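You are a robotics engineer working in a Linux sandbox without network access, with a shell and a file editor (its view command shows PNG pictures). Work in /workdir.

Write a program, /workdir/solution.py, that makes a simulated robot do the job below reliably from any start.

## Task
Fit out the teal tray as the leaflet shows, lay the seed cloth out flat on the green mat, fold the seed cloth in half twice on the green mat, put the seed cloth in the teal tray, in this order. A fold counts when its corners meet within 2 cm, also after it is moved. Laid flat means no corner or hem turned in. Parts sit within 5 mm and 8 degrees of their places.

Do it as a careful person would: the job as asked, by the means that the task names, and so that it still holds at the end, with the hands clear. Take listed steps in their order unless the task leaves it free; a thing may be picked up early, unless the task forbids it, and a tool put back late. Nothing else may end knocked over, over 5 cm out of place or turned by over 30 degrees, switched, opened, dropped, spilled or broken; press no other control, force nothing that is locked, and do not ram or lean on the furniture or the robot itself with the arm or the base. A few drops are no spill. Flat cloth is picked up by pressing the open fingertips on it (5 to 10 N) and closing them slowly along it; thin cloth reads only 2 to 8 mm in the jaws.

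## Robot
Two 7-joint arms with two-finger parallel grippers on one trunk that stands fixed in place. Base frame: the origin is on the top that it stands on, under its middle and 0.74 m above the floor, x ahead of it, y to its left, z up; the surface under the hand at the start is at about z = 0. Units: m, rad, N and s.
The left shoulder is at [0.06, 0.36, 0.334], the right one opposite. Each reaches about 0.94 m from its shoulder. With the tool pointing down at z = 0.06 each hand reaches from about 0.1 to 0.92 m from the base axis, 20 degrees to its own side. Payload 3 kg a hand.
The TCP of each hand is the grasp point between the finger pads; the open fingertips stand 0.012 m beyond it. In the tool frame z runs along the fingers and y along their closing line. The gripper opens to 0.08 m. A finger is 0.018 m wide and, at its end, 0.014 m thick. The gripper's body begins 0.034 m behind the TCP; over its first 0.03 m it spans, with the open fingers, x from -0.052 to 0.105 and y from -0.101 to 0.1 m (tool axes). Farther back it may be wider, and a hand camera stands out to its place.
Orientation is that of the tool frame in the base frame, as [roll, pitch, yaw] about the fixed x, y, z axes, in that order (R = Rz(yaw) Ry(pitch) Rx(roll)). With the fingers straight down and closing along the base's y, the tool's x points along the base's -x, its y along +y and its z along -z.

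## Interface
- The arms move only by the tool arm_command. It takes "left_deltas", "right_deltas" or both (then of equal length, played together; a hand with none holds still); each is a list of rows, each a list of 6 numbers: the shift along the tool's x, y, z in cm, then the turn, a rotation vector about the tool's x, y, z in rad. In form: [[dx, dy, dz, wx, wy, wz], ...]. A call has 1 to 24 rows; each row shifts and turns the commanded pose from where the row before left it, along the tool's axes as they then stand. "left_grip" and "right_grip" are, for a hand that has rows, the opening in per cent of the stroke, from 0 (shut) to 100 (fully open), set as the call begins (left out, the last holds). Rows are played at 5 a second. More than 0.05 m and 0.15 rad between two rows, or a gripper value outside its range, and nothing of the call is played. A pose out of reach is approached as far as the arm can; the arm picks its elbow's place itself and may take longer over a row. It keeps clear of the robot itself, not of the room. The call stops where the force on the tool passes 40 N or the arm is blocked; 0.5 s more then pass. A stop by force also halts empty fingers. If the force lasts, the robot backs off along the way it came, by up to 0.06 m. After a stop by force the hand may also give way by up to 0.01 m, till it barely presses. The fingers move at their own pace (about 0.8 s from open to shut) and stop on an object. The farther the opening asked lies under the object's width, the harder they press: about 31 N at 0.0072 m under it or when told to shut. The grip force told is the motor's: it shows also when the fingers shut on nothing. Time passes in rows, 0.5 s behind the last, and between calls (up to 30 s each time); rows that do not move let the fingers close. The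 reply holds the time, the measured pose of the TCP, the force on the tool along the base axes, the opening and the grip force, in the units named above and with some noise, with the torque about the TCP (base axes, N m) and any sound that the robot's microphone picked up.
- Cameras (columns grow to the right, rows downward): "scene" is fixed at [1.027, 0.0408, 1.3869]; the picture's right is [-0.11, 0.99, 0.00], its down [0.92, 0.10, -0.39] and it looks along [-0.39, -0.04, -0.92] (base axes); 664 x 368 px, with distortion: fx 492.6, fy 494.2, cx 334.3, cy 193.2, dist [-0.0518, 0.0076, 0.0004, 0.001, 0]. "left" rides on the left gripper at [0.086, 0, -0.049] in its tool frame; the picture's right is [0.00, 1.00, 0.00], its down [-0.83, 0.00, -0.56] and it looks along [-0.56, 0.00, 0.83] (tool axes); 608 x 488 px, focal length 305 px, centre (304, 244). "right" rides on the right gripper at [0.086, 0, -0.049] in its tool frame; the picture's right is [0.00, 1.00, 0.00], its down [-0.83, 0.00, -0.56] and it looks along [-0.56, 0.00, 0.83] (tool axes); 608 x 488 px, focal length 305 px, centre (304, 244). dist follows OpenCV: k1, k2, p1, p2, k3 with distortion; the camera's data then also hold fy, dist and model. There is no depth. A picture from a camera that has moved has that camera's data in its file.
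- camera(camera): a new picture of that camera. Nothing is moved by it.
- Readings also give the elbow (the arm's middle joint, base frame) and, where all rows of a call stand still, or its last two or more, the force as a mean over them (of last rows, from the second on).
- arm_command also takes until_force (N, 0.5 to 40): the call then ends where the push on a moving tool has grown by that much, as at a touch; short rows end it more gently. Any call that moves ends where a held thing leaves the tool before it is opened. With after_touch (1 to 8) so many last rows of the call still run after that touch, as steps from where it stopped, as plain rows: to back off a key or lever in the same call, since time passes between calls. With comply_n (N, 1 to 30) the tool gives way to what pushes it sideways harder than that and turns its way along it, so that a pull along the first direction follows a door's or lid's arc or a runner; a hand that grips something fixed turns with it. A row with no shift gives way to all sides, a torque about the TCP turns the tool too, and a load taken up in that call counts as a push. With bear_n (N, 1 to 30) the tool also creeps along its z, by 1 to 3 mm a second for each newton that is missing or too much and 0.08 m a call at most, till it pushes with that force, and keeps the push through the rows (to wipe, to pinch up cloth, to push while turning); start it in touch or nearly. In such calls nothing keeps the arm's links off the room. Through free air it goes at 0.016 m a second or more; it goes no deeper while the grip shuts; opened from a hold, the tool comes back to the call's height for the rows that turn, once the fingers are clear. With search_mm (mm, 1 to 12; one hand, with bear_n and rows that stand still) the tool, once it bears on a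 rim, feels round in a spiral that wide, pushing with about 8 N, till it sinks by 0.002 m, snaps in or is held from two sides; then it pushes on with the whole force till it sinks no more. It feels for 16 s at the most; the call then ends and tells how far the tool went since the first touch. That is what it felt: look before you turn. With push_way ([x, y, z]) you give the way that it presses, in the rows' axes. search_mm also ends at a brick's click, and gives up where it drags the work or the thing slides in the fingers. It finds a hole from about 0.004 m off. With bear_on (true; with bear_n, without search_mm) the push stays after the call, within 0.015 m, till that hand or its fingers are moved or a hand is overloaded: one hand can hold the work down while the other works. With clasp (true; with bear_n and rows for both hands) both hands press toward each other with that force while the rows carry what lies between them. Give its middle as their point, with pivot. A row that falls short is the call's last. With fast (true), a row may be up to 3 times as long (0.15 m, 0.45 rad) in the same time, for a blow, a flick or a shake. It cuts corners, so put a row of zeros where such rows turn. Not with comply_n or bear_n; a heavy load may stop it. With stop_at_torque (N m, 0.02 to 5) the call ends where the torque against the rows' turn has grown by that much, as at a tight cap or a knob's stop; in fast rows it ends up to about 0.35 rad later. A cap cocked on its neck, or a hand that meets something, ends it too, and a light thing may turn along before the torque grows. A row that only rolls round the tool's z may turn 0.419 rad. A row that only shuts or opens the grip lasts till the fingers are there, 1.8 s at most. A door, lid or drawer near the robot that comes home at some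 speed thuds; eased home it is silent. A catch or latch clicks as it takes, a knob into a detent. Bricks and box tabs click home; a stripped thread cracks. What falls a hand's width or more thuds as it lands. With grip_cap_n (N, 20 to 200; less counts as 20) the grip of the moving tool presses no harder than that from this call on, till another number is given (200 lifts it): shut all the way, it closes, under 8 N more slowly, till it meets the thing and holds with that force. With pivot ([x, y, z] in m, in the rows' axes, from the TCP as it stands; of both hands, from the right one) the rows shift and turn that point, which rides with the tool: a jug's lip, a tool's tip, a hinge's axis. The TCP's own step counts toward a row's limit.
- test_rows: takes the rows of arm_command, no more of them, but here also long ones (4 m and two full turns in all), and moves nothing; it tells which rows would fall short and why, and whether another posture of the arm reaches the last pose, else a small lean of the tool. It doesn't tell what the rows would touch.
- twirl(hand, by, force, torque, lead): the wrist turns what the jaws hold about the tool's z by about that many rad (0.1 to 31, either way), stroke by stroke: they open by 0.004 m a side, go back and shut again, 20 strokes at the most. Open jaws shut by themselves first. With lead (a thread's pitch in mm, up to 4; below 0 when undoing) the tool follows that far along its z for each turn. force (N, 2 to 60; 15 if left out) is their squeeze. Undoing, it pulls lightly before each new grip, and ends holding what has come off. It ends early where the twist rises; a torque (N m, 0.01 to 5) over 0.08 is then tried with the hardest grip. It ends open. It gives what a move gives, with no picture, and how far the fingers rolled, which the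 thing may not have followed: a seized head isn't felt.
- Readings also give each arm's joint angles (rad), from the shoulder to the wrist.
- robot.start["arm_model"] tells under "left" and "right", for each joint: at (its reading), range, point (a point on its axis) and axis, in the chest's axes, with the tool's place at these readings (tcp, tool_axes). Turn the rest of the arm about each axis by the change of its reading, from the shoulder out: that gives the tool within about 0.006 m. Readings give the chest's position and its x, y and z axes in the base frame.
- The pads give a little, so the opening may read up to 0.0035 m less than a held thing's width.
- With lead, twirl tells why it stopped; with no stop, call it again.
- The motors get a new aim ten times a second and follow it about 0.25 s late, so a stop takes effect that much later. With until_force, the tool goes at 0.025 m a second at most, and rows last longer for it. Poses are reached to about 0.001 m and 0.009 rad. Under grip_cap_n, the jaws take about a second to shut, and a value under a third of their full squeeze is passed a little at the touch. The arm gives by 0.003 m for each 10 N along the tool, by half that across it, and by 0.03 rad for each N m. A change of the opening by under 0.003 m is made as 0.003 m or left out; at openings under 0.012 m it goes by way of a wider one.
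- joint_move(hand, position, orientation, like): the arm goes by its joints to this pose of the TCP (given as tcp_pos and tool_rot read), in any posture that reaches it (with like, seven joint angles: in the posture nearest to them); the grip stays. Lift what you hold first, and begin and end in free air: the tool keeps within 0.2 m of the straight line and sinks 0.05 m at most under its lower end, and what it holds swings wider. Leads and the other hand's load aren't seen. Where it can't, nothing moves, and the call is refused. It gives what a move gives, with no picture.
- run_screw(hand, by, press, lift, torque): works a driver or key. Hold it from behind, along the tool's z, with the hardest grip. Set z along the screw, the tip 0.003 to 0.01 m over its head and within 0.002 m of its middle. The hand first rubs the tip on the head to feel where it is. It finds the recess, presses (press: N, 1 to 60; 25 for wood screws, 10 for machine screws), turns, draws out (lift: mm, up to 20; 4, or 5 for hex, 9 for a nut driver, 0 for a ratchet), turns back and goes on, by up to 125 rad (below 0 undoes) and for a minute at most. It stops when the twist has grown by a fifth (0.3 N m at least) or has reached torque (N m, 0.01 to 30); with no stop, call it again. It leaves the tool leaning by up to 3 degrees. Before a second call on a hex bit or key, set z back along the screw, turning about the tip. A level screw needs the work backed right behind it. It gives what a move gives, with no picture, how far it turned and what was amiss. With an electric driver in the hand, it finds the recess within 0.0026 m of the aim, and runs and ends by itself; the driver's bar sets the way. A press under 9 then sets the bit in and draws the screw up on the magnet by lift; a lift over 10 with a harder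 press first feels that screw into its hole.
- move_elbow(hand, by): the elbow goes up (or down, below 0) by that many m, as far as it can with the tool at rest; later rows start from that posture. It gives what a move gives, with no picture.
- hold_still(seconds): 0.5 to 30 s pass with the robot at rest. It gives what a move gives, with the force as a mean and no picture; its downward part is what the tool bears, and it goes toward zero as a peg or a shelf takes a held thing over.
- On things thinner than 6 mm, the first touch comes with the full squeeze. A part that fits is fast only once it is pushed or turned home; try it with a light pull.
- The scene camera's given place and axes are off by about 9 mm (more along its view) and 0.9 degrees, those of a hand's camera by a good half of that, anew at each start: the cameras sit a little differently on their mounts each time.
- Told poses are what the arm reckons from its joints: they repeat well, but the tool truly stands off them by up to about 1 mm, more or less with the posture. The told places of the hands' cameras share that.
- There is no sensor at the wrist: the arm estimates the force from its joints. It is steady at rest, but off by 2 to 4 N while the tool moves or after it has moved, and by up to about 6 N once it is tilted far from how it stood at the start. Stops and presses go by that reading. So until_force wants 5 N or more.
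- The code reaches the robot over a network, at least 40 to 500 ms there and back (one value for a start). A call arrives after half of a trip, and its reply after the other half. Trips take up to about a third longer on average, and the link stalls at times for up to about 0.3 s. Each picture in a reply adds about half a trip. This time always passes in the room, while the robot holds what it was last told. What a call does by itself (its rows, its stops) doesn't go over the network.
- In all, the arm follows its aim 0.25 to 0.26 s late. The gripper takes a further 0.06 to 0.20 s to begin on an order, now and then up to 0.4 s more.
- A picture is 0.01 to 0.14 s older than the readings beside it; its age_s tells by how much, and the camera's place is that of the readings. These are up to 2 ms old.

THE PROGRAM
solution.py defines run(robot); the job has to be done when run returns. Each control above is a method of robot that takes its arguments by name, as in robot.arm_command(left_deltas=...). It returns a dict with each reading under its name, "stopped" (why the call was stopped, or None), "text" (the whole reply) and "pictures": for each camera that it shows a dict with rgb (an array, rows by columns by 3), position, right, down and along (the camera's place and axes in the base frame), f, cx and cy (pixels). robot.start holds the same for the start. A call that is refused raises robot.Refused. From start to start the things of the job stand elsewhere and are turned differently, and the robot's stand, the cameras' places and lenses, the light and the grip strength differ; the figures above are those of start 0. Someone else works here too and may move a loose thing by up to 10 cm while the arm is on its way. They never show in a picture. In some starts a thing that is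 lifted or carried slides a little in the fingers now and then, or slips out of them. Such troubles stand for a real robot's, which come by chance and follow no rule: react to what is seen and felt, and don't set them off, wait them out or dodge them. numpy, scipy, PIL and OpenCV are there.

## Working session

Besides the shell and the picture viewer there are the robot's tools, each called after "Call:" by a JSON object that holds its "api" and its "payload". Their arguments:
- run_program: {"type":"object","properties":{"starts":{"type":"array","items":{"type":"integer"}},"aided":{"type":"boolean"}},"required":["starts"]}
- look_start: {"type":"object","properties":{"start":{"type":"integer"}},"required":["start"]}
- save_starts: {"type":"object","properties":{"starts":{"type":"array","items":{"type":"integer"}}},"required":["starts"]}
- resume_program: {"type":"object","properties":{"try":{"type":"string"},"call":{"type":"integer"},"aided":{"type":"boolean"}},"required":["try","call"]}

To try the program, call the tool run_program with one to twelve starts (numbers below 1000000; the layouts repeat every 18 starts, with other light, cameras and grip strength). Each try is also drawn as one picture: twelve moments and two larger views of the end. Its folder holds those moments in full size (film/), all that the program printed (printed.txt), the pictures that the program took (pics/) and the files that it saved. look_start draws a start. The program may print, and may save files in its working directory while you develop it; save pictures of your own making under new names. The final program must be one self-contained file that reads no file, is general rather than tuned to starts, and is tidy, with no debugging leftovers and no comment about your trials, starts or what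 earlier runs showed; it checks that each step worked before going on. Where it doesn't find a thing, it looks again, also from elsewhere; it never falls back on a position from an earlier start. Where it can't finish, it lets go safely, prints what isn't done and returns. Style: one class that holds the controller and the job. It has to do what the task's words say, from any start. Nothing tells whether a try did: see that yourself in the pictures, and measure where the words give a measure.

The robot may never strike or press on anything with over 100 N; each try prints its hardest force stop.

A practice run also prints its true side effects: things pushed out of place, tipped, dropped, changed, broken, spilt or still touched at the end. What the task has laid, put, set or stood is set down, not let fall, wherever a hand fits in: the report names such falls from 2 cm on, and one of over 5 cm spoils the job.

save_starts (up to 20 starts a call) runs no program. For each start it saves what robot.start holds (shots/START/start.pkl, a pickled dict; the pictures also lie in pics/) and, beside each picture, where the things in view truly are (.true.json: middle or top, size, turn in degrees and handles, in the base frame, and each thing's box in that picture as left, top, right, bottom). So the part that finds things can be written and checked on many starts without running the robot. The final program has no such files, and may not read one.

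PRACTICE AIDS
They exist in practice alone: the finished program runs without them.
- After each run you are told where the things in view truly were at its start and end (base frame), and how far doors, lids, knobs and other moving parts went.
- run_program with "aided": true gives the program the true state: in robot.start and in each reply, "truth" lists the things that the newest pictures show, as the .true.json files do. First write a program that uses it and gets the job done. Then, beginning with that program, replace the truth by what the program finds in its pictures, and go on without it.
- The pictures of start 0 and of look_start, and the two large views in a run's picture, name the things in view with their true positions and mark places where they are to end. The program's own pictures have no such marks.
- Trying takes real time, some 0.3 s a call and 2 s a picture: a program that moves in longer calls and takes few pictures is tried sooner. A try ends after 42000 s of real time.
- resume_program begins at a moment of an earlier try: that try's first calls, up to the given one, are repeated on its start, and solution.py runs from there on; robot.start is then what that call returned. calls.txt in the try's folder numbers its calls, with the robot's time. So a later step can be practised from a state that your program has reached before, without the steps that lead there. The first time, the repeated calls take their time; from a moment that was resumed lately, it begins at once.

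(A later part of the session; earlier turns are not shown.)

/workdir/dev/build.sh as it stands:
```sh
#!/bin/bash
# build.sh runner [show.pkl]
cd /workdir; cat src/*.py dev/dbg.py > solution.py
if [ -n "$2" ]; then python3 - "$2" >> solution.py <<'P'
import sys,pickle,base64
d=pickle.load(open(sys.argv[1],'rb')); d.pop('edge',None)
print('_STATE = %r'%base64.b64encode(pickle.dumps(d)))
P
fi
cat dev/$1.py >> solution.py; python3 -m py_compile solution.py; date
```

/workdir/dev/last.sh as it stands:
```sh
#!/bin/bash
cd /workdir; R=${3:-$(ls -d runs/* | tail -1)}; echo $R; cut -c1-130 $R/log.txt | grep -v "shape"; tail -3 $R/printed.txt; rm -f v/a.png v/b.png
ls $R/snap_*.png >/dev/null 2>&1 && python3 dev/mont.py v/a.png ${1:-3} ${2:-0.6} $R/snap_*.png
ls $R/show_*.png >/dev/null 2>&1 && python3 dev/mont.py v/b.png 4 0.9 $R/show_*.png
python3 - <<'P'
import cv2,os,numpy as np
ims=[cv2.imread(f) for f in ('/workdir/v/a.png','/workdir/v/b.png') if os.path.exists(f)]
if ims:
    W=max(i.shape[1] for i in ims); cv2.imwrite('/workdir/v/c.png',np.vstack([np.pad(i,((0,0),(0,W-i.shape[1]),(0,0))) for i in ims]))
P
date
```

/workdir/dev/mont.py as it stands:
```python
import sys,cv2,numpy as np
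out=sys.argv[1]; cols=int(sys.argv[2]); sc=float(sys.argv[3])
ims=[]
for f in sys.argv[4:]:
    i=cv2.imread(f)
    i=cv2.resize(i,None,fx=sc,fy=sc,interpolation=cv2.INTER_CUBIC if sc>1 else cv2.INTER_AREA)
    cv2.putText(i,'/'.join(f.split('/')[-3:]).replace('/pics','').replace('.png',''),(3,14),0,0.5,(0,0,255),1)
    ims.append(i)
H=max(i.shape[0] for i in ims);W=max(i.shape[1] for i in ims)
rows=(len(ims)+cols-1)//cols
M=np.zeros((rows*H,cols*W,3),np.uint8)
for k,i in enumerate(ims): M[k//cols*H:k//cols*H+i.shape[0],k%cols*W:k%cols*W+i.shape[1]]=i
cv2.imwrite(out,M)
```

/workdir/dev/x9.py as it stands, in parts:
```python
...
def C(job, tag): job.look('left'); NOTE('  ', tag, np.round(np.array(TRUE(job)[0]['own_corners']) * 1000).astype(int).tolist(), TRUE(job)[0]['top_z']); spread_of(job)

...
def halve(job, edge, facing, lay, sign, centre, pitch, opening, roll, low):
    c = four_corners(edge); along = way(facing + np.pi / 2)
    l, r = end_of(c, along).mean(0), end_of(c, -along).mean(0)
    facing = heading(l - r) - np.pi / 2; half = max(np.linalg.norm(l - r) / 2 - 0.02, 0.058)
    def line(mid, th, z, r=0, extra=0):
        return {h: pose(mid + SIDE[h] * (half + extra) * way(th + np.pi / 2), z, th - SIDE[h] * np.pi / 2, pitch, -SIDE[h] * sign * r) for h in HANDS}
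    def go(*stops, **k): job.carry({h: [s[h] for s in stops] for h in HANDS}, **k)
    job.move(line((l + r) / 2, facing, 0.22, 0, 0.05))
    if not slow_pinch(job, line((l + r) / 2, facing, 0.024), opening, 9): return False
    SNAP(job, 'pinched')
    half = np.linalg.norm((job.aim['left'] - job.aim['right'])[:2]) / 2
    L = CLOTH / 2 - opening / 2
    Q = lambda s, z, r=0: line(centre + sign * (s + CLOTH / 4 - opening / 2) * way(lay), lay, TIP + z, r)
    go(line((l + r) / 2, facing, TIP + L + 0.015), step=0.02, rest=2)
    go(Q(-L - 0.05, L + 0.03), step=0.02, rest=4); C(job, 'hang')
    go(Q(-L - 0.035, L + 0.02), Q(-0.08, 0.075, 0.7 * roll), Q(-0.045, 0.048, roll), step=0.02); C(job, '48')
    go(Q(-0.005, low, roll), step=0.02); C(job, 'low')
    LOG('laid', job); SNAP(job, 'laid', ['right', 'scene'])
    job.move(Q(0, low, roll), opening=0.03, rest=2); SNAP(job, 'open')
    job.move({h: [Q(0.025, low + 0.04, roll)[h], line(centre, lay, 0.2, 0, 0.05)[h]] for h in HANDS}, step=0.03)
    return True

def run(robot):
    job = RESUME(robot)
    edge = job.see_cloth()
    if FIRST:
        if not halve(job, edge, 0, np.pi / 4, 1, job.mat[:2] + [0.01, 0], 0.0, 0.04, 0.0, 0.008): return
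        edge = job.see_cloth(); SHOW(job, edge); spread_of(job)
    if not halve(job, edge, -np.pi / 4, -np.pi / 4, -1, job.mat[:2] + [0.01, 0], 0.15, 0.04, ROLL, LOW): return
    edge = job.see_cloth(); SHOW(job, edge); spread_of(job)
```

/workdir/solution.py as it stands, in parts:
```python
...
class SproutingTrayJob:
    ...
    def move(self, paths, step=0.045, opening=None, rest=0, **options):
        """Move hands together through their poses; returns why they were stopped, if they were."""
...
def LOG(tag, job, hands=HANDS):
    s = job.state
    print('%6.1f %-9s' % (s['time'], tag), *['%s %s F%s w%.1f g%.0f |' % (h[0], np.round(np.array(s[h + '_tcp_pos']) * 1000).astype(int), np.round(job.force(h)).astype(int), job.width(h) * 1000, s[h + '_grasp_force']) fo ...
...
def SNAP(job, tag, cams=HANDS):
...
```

View /workdir/v/c.png

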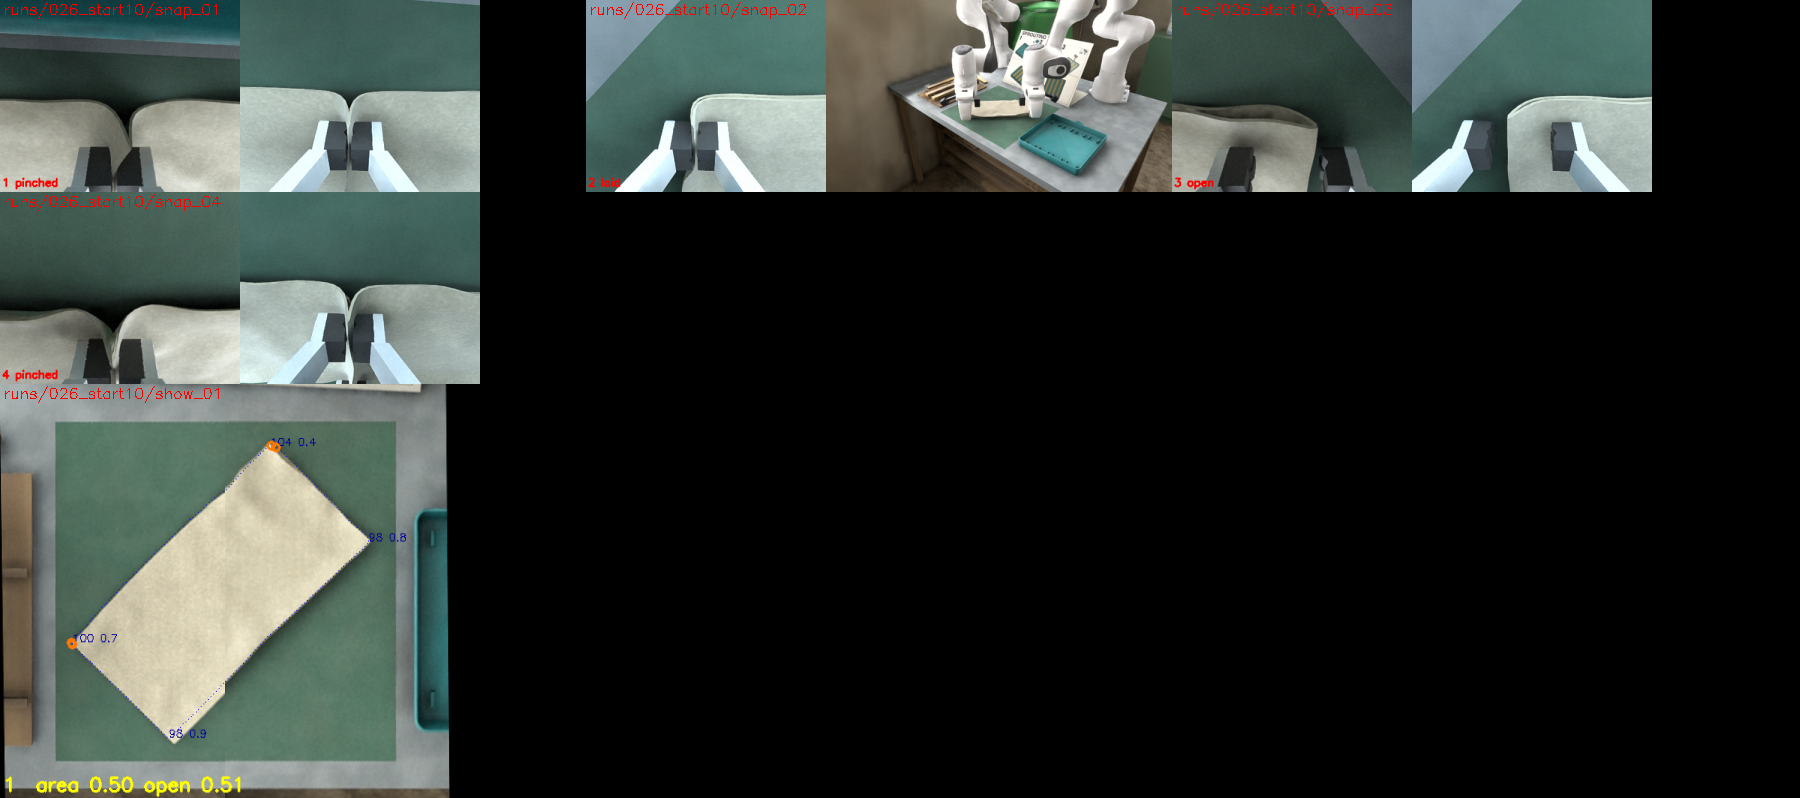

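```bash
cd /workdir && python3 - <<'P'
s=open('dev/x9.py').read()
a=s.index("    go(Q(-L - 0.05, L + 0.03)"); b=s.index("    LOG('laid', job)")
s=s[:a]+'''    D = DRAG
    go(Q(-L - D - 0.02, L + 0.03), step=0.02, rest=4); C(job, 'hang')
    go(Q(-L - D - 0.005, L + 0.02), Q(-D - 0.04, 0.06, roll), step=0.02); C(job, '60')
    go(Q(-D / 2, 0.055, roll), step=0.02); C(job, '55')
    go(Q(-0.01, low, roll), step=0.02); C(job, 'low')
'''+s[b:]
s=s.replace("-np.pi / 4, -np.pi / 4, -1, job.mat[:2] + [0.01, 0], 0.15","-np.pi / 4, LAY, SIGN, job.mat[:2] + [0.04 * SIGN, 0], 0.2")
s=s.replace("job.move(Q(0, low, roll), opening=0.03, rest=2); SNAP(job, 'open')","job.move(Q(0, low, roll), opening=0.05, rest=2); SNAP(job, 'open'); C(job, 'open')")
open('dev/x9.py','w').write(s)
P
dev/build.sh x9 runs/026_start10/show_01.pkl; echo "FIRST, ROLL, LOW, DRAG, LAY, SIGN = 0, 0.0, 0.04, 0.08, 0, 1" >> solution.py
```

```text
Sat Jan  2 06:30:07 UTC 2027
```

Call:
{"api": "resume_program", "payload": {"try": "026_start10", "call": 106, "aided": true}}

```text
start 10: the program ran to its end; ended at 227 s after 35 calls; force stops 0; side effects: none; picture: runs/027_start10/film.png
truly, at the start (base frame, m): teal tray middle [0.533, 0.38, 0.016], turned 90.0 degrees; bamboo lath middle [0.497, -0.38, 0.006], turned -90.0 degrees; bamboo lath middle [0.56, -0.287, 0.022], turned 90.0 degrees; bamboo lath middle [0.56, -0.233, 0.022], turned 90.0 degrees; bamboo lath middle [0.326, -0.303, 0.006], turned -13.0 degrees; white seed label middle [0.391, -0.23, 0.049], turned 90.0 degrees; seed cloth middle [0.478, 0.079, 0.027], its own corners [[0.579, 0.058, 0.011], [0.503, 0.089, 0.001], [0.398, 0.093, 0.001], [0.481, 0.034, 0.029]], 14% lying open; teal tray top [0.54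, 0.38, 0.016], turned 90.0 degrees; parts board middle [0.53, -0.26, 0.014], turned 90.0 degrees
truly, at the end (base frame, m): teal tray middle [0.533, 0.38, 0.016], turned 90.0 degrees; bamboo lath middle [0.497, -0.38, 0.006], turned -90.0 degrees; bamboo lath middle [0.56, -0.287, 0.022], turned 90.0 degrees; bamboo lath middle [0.56, -0.233, 0.022], turned 90.0 degrees; bamboo lath middle [0.326, -0.303, 0.006], turned -13.0 degrees; white seed label middle [0.391, -0.23, 0.049], turned 90.0 degrees; seed cloth middle [0.548, 0.056, 0.005], its own corners [[0.466, -0.02, 0.007], [0.491, -0.023, 0.003], [0.477, -0.019, 0.002], [0.466, -0.014, 0.006]], 26% lying open; green mat top [0.51, 0.055, 0.0], turned 90.0 degrees; teal tray top [0.54, 0.38, 0.016], turned 90.0 degrees; parts board middle [0.53, -0.26, 0.014], turned 90.0 degrees; leaflet middle [0.183, 0.067, 0.133], turned 87.0 degrees
```

```bash
cd /workdir && dev/last.sh 3 0.6
```

```text
runs/027_start10
 190.8 pressed   l [551  89  16] F[-1  0  3] w39.6 g0 | r [471  10  17] F[-1 -1  5] w40.0 g0 |  rt164
 203.9 pinch     l [551  89  16] F[-2 -1 10] w4.8 g4 | r [472  10  17] F[2 0 9] w4.0 g28 |  rt242
 205.3 lifted    l [550  89  23] F[-2 -2 -1] w4.6 g3 | r [471   9  24] F[ 0 -1 -1] w4.0 g27 |  rt250
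   snap 1 pinched [[359, 94, 6], [552, -104, 2], [554, -104, 1], [362, 99, 4]] 0.46 0.029
   hang [[346, -16, 22], [378, -17, 21], [359, -13, 17], [347, -10, 22]] 0.18
   dist [32 14  6 20 32 13]
   60 [[378, -15, 7], [417, -20, 3], [391, -14, 1], [380, -9, 4]] 0.073
   dist [40 14  7 27 39 12]
   55 [[440, -21, 6], [471, -23, 4], [453, -19, 1], [442, -15, 4]] 0.069
   dist [31 14  7 19 30 12]
   low [[462, -21, 7], [490, -24, 3], [475, -20, 2], [463, -16, 6]] 0.053
   dist [28 14  5 16 28 13]
 218.7 laid      l [598 111  47] F[-2  0  2] w4.4 g3 | r [598  -1  47] F[2 1 1] w4.0 g28 |  rt360
   snap 2 laid [[462, -21, 7], [490, -24, 3], [475, -20, 2], [463, -16, 6]] 0.24 0.053
   snap 3 open [[466, -20, 7], [491, -23, 3], [477, -19, 2], [466, -14, 6]] 0.26 0.03
   open [[466, -20, 7], [491, -23, 3], [477, -19, 2], [466, -14, 6]] 0.03
   dist [25 12  6 15 27 13]
   corners [[466, -20, 7], [491, -23, 3], [477, -19, 2], [466, -14, 6]] 0.26 0.03
show 1  area 0.26 open 0.26
   dist [25 12  6 15 27 13]
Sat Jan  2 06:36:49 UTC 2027
```

View /workdir/v/c.png

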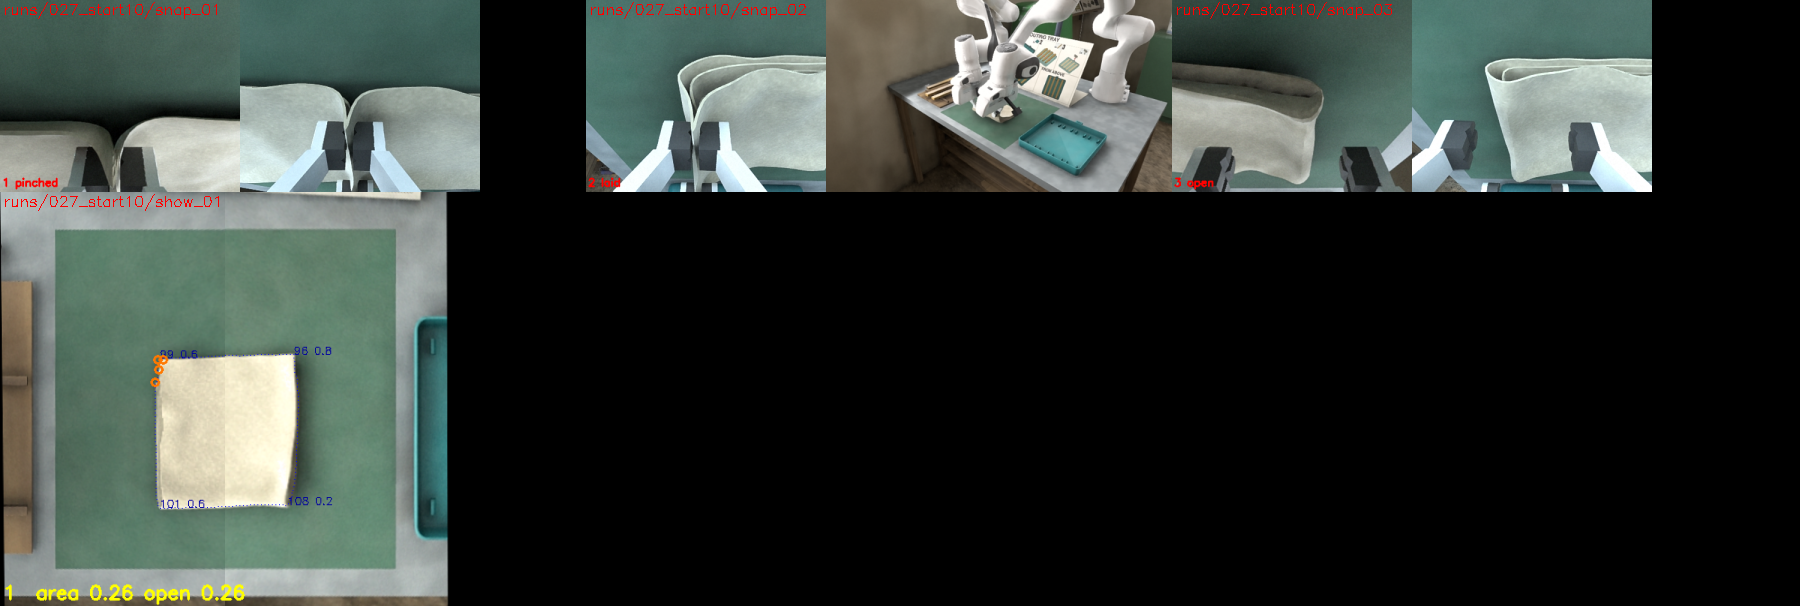

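```bash
cd /workdir && python3 - <<'P'
s=open('dev/x9.py').read()
s=s.replace("Q(-L - D - 0.005, L + 0.02), Q(-D - 0.04, 0.06, roll)","Q(-L - D - 0.005, L + 0.02, 0.15 * roll), Q(-D - 0.04, 0.065, roll)").replace("Q(-D / 2, 0.055, roll)","Q(-D / 2 - 0.01, 0.055, roll)")
s=s.replace("job.mat[:2] + [0.04 * SIGN, 0]","job.mat[:2] + [0.0, 0]").replace("opening=0.05, rest=2); SNAP(job, 'open'); C(job, 'open')","opening=0.03, rest=2); SNAP(job, 'open'); C(job, 'open')")
s=s.replace("Q(0.025, low + 0.04, roll)","Q(0.035, low + 0.03, roll)")
open('dev/x9.py','w').write(s)
P
dev/build.sh x9 runs/026_start10/show_01.pkl; echo "FIRST, ROLL, LOW, DRAG, LAY, SIGN = 0, 0.75, 0.043, 0.04, 0, 1" >> solution.py
```

```text
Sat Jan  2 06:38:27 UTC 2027
```

Call:
{"api": "resume_program", "payload": {"try": "026_start10", "call": 106, "aided": true}}

```text
start 10: the program ran to its end; ended at 227 s after 35 calls; force stops 0; side effects: none; picture: runs/028_start10/film.png
truly, at the start (base frame, m): teal tray middle [0.533, 0.38, 0.016], turned 90.0 degrees; bamboo lath middle [0.497, -0.38, 0.006], turned -90.0 degrees; bamboo lath middle [0.56, -0.287, 0.022], turned 90.0 degrees; bamboo lath middle [0.56, -0.233, 0.022], turned 90.0 degrees; bamboo lath middle [0.326, -0.303, 0.006], turned -13.0 degrees; white seed label middle [0.391, -0.23, 0.049], turned 90.0 degrees; seed cloth middle [0.478, 0.079, 0.027], its own corners [[0.579, 0.058, 0.011], [0.503, 0.089, 0.001], [0.398, 0.093, 0.001], [0.481, 0.034, 0.029]], 14% lying open; teal tray top [0.54, 0.38, 0.016], turned 90.0 degrees; parts board middle [0.53, -0.26, 0.014], turned 90.0 degrees
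truly, at the end (base frame, m): teal tray middle [0.533, 0.38, 0.016], turned 90.0 degrees; bamboo lath middle [0.497, -0.38, 0.006], turned -90.0 degrees; bamboo lath middle [0.56, -0.287, 0.022], turned 90.0 degrees; bamboo lath middle [0.56, -0.233, 0.022], turned 90.0 degrees; bamboo lath middle [0.326, -0.303, 0.006], turned -13.0 degrees; white seed label middle [0.391, -0.23, 0.049], turned 90.0 degrees; seed cloth middle [0.497, 0.054, 0.005], its own corners [[0.418, -0.02, 0.01], [0.432, -0.022, 0.004], [0.422, -0.02, 0.004], [0.417, -0.011, 0.009]], 26% lying open; green mat top [0.51, 0.055, 0.0], turned 90.0 degrees; teal tray top [0.54, 0.38, 0.016], turned 90.0 degrees; parts board middle [0.53, -0.26, 0.014], turned 90.0 degrees; leaflet middle [0.183, 0.067, 0.133], turned 87.0 degrees
```

```bash
cd /workdir && dev/last.sh 3 0.6
```

```text
runs/028_start10
 190.8 pressed   l [550  90  16] F[0 0 3] w39.6 g0 | r [472  10  16] F[-2 -1  5] w40.0 g0 |  rt17
 204.1 pinch     l [551  89  16] F[-2  0  9] w5.1 g5 | r [472  11  17] F[0 0 9] w4.0 g28 |  rt98
 205.3 lifted    l [549  89  24] F[-2 -1 -1] w4.4 g3 | r [471  10  23] F[ 0  0 -2] w4.0 g28 |  rt105
   snap 1 pinched [[359, 94, 6], [553, -104, 2], [555, -103, 1], [361, 99, 4]] 0.46 0.03
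   hang [[354, -16, 20], [371, -15, 20], [359, -11, 17], [354, -6, 18]] 0.18
   dist [17  8 10 13 19  7]
   60 [[378, -17, 7], [403, -17, 3], [387, -14, 1], [380, -6, 5]] 0.077
   dist [25 11 11 16 26 11]
   55 [[403, -19, 10], [420, -20, 4], [408, -17, 3], [403, -9, 8]] 0.067
   dist [18  9 10 12 21 11]
   low [[417, -19, 10], [431, -21, 4], [421, -19, 4], [417, -10, 9]] 0.055
   dist [15  7  9 10 18 11]
 218.3 laid      l [556 112  51] F[-2 -3  1] w3.3 g28 | r [557  -2  50] F[2 1 0] w3.7 g28 |  rt211
   snap 2 laid [[416, -19, 10], [431, -21, 4], [421, -19, 4], [417, -10, 9]] 0.23 0.055
   snap 3 open [[417, -20, 10], [432, -22, 4], [422, -20, 4], [417, -11, 9]] 0.26 0.037
   open [[417, -20, 10], [432, -22, 4], [422, -20, 4], [417, -11, 9]] 0.037
   dist [16  8  9 10 19 11]
   corners [[418, -20, 10], [432, -22, 4], [422, -20, 4], [417, -11, 9]] 0.26 0.03
show 1  area 0.26 open 0.26
   dist [15  7  9 10 19 11]
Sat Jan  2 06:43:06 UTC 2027
```

View /workdir/v/c.png

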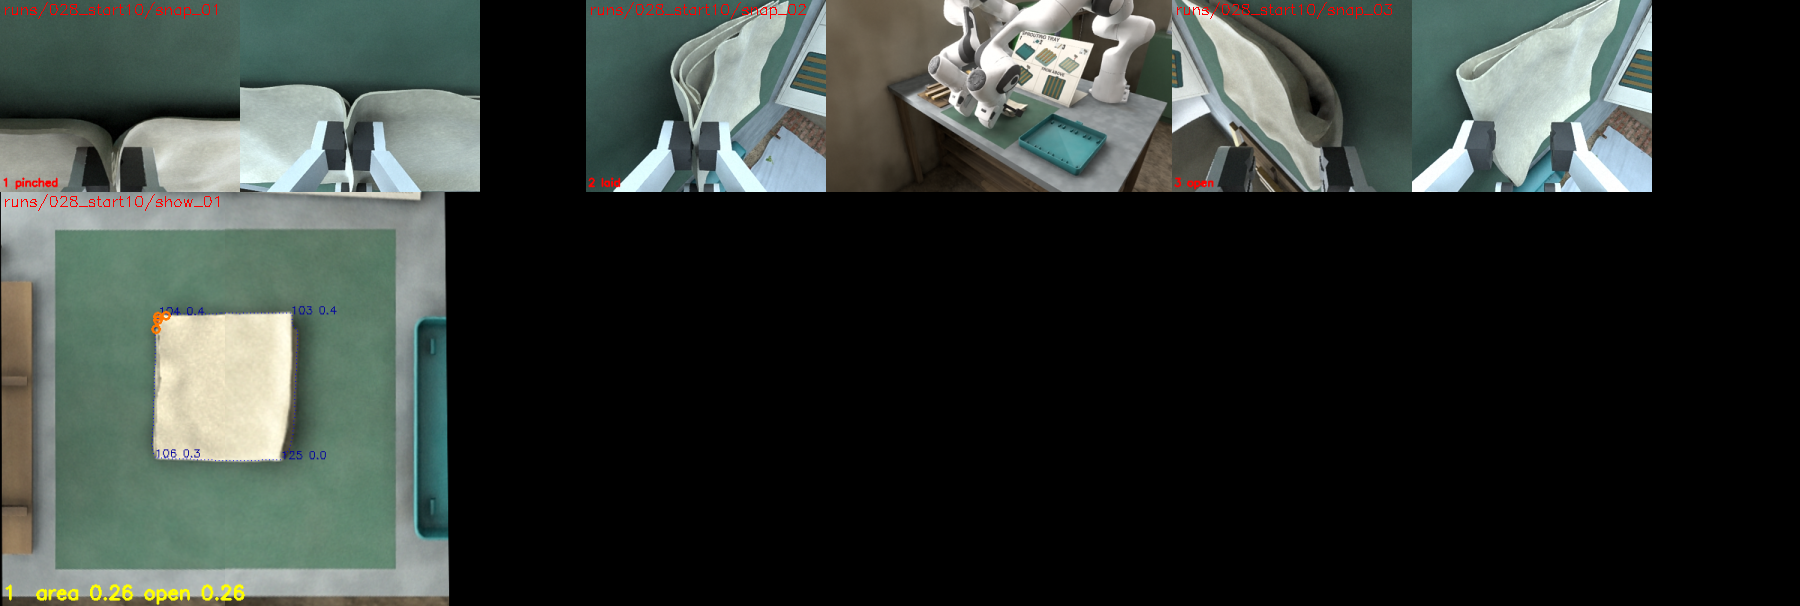

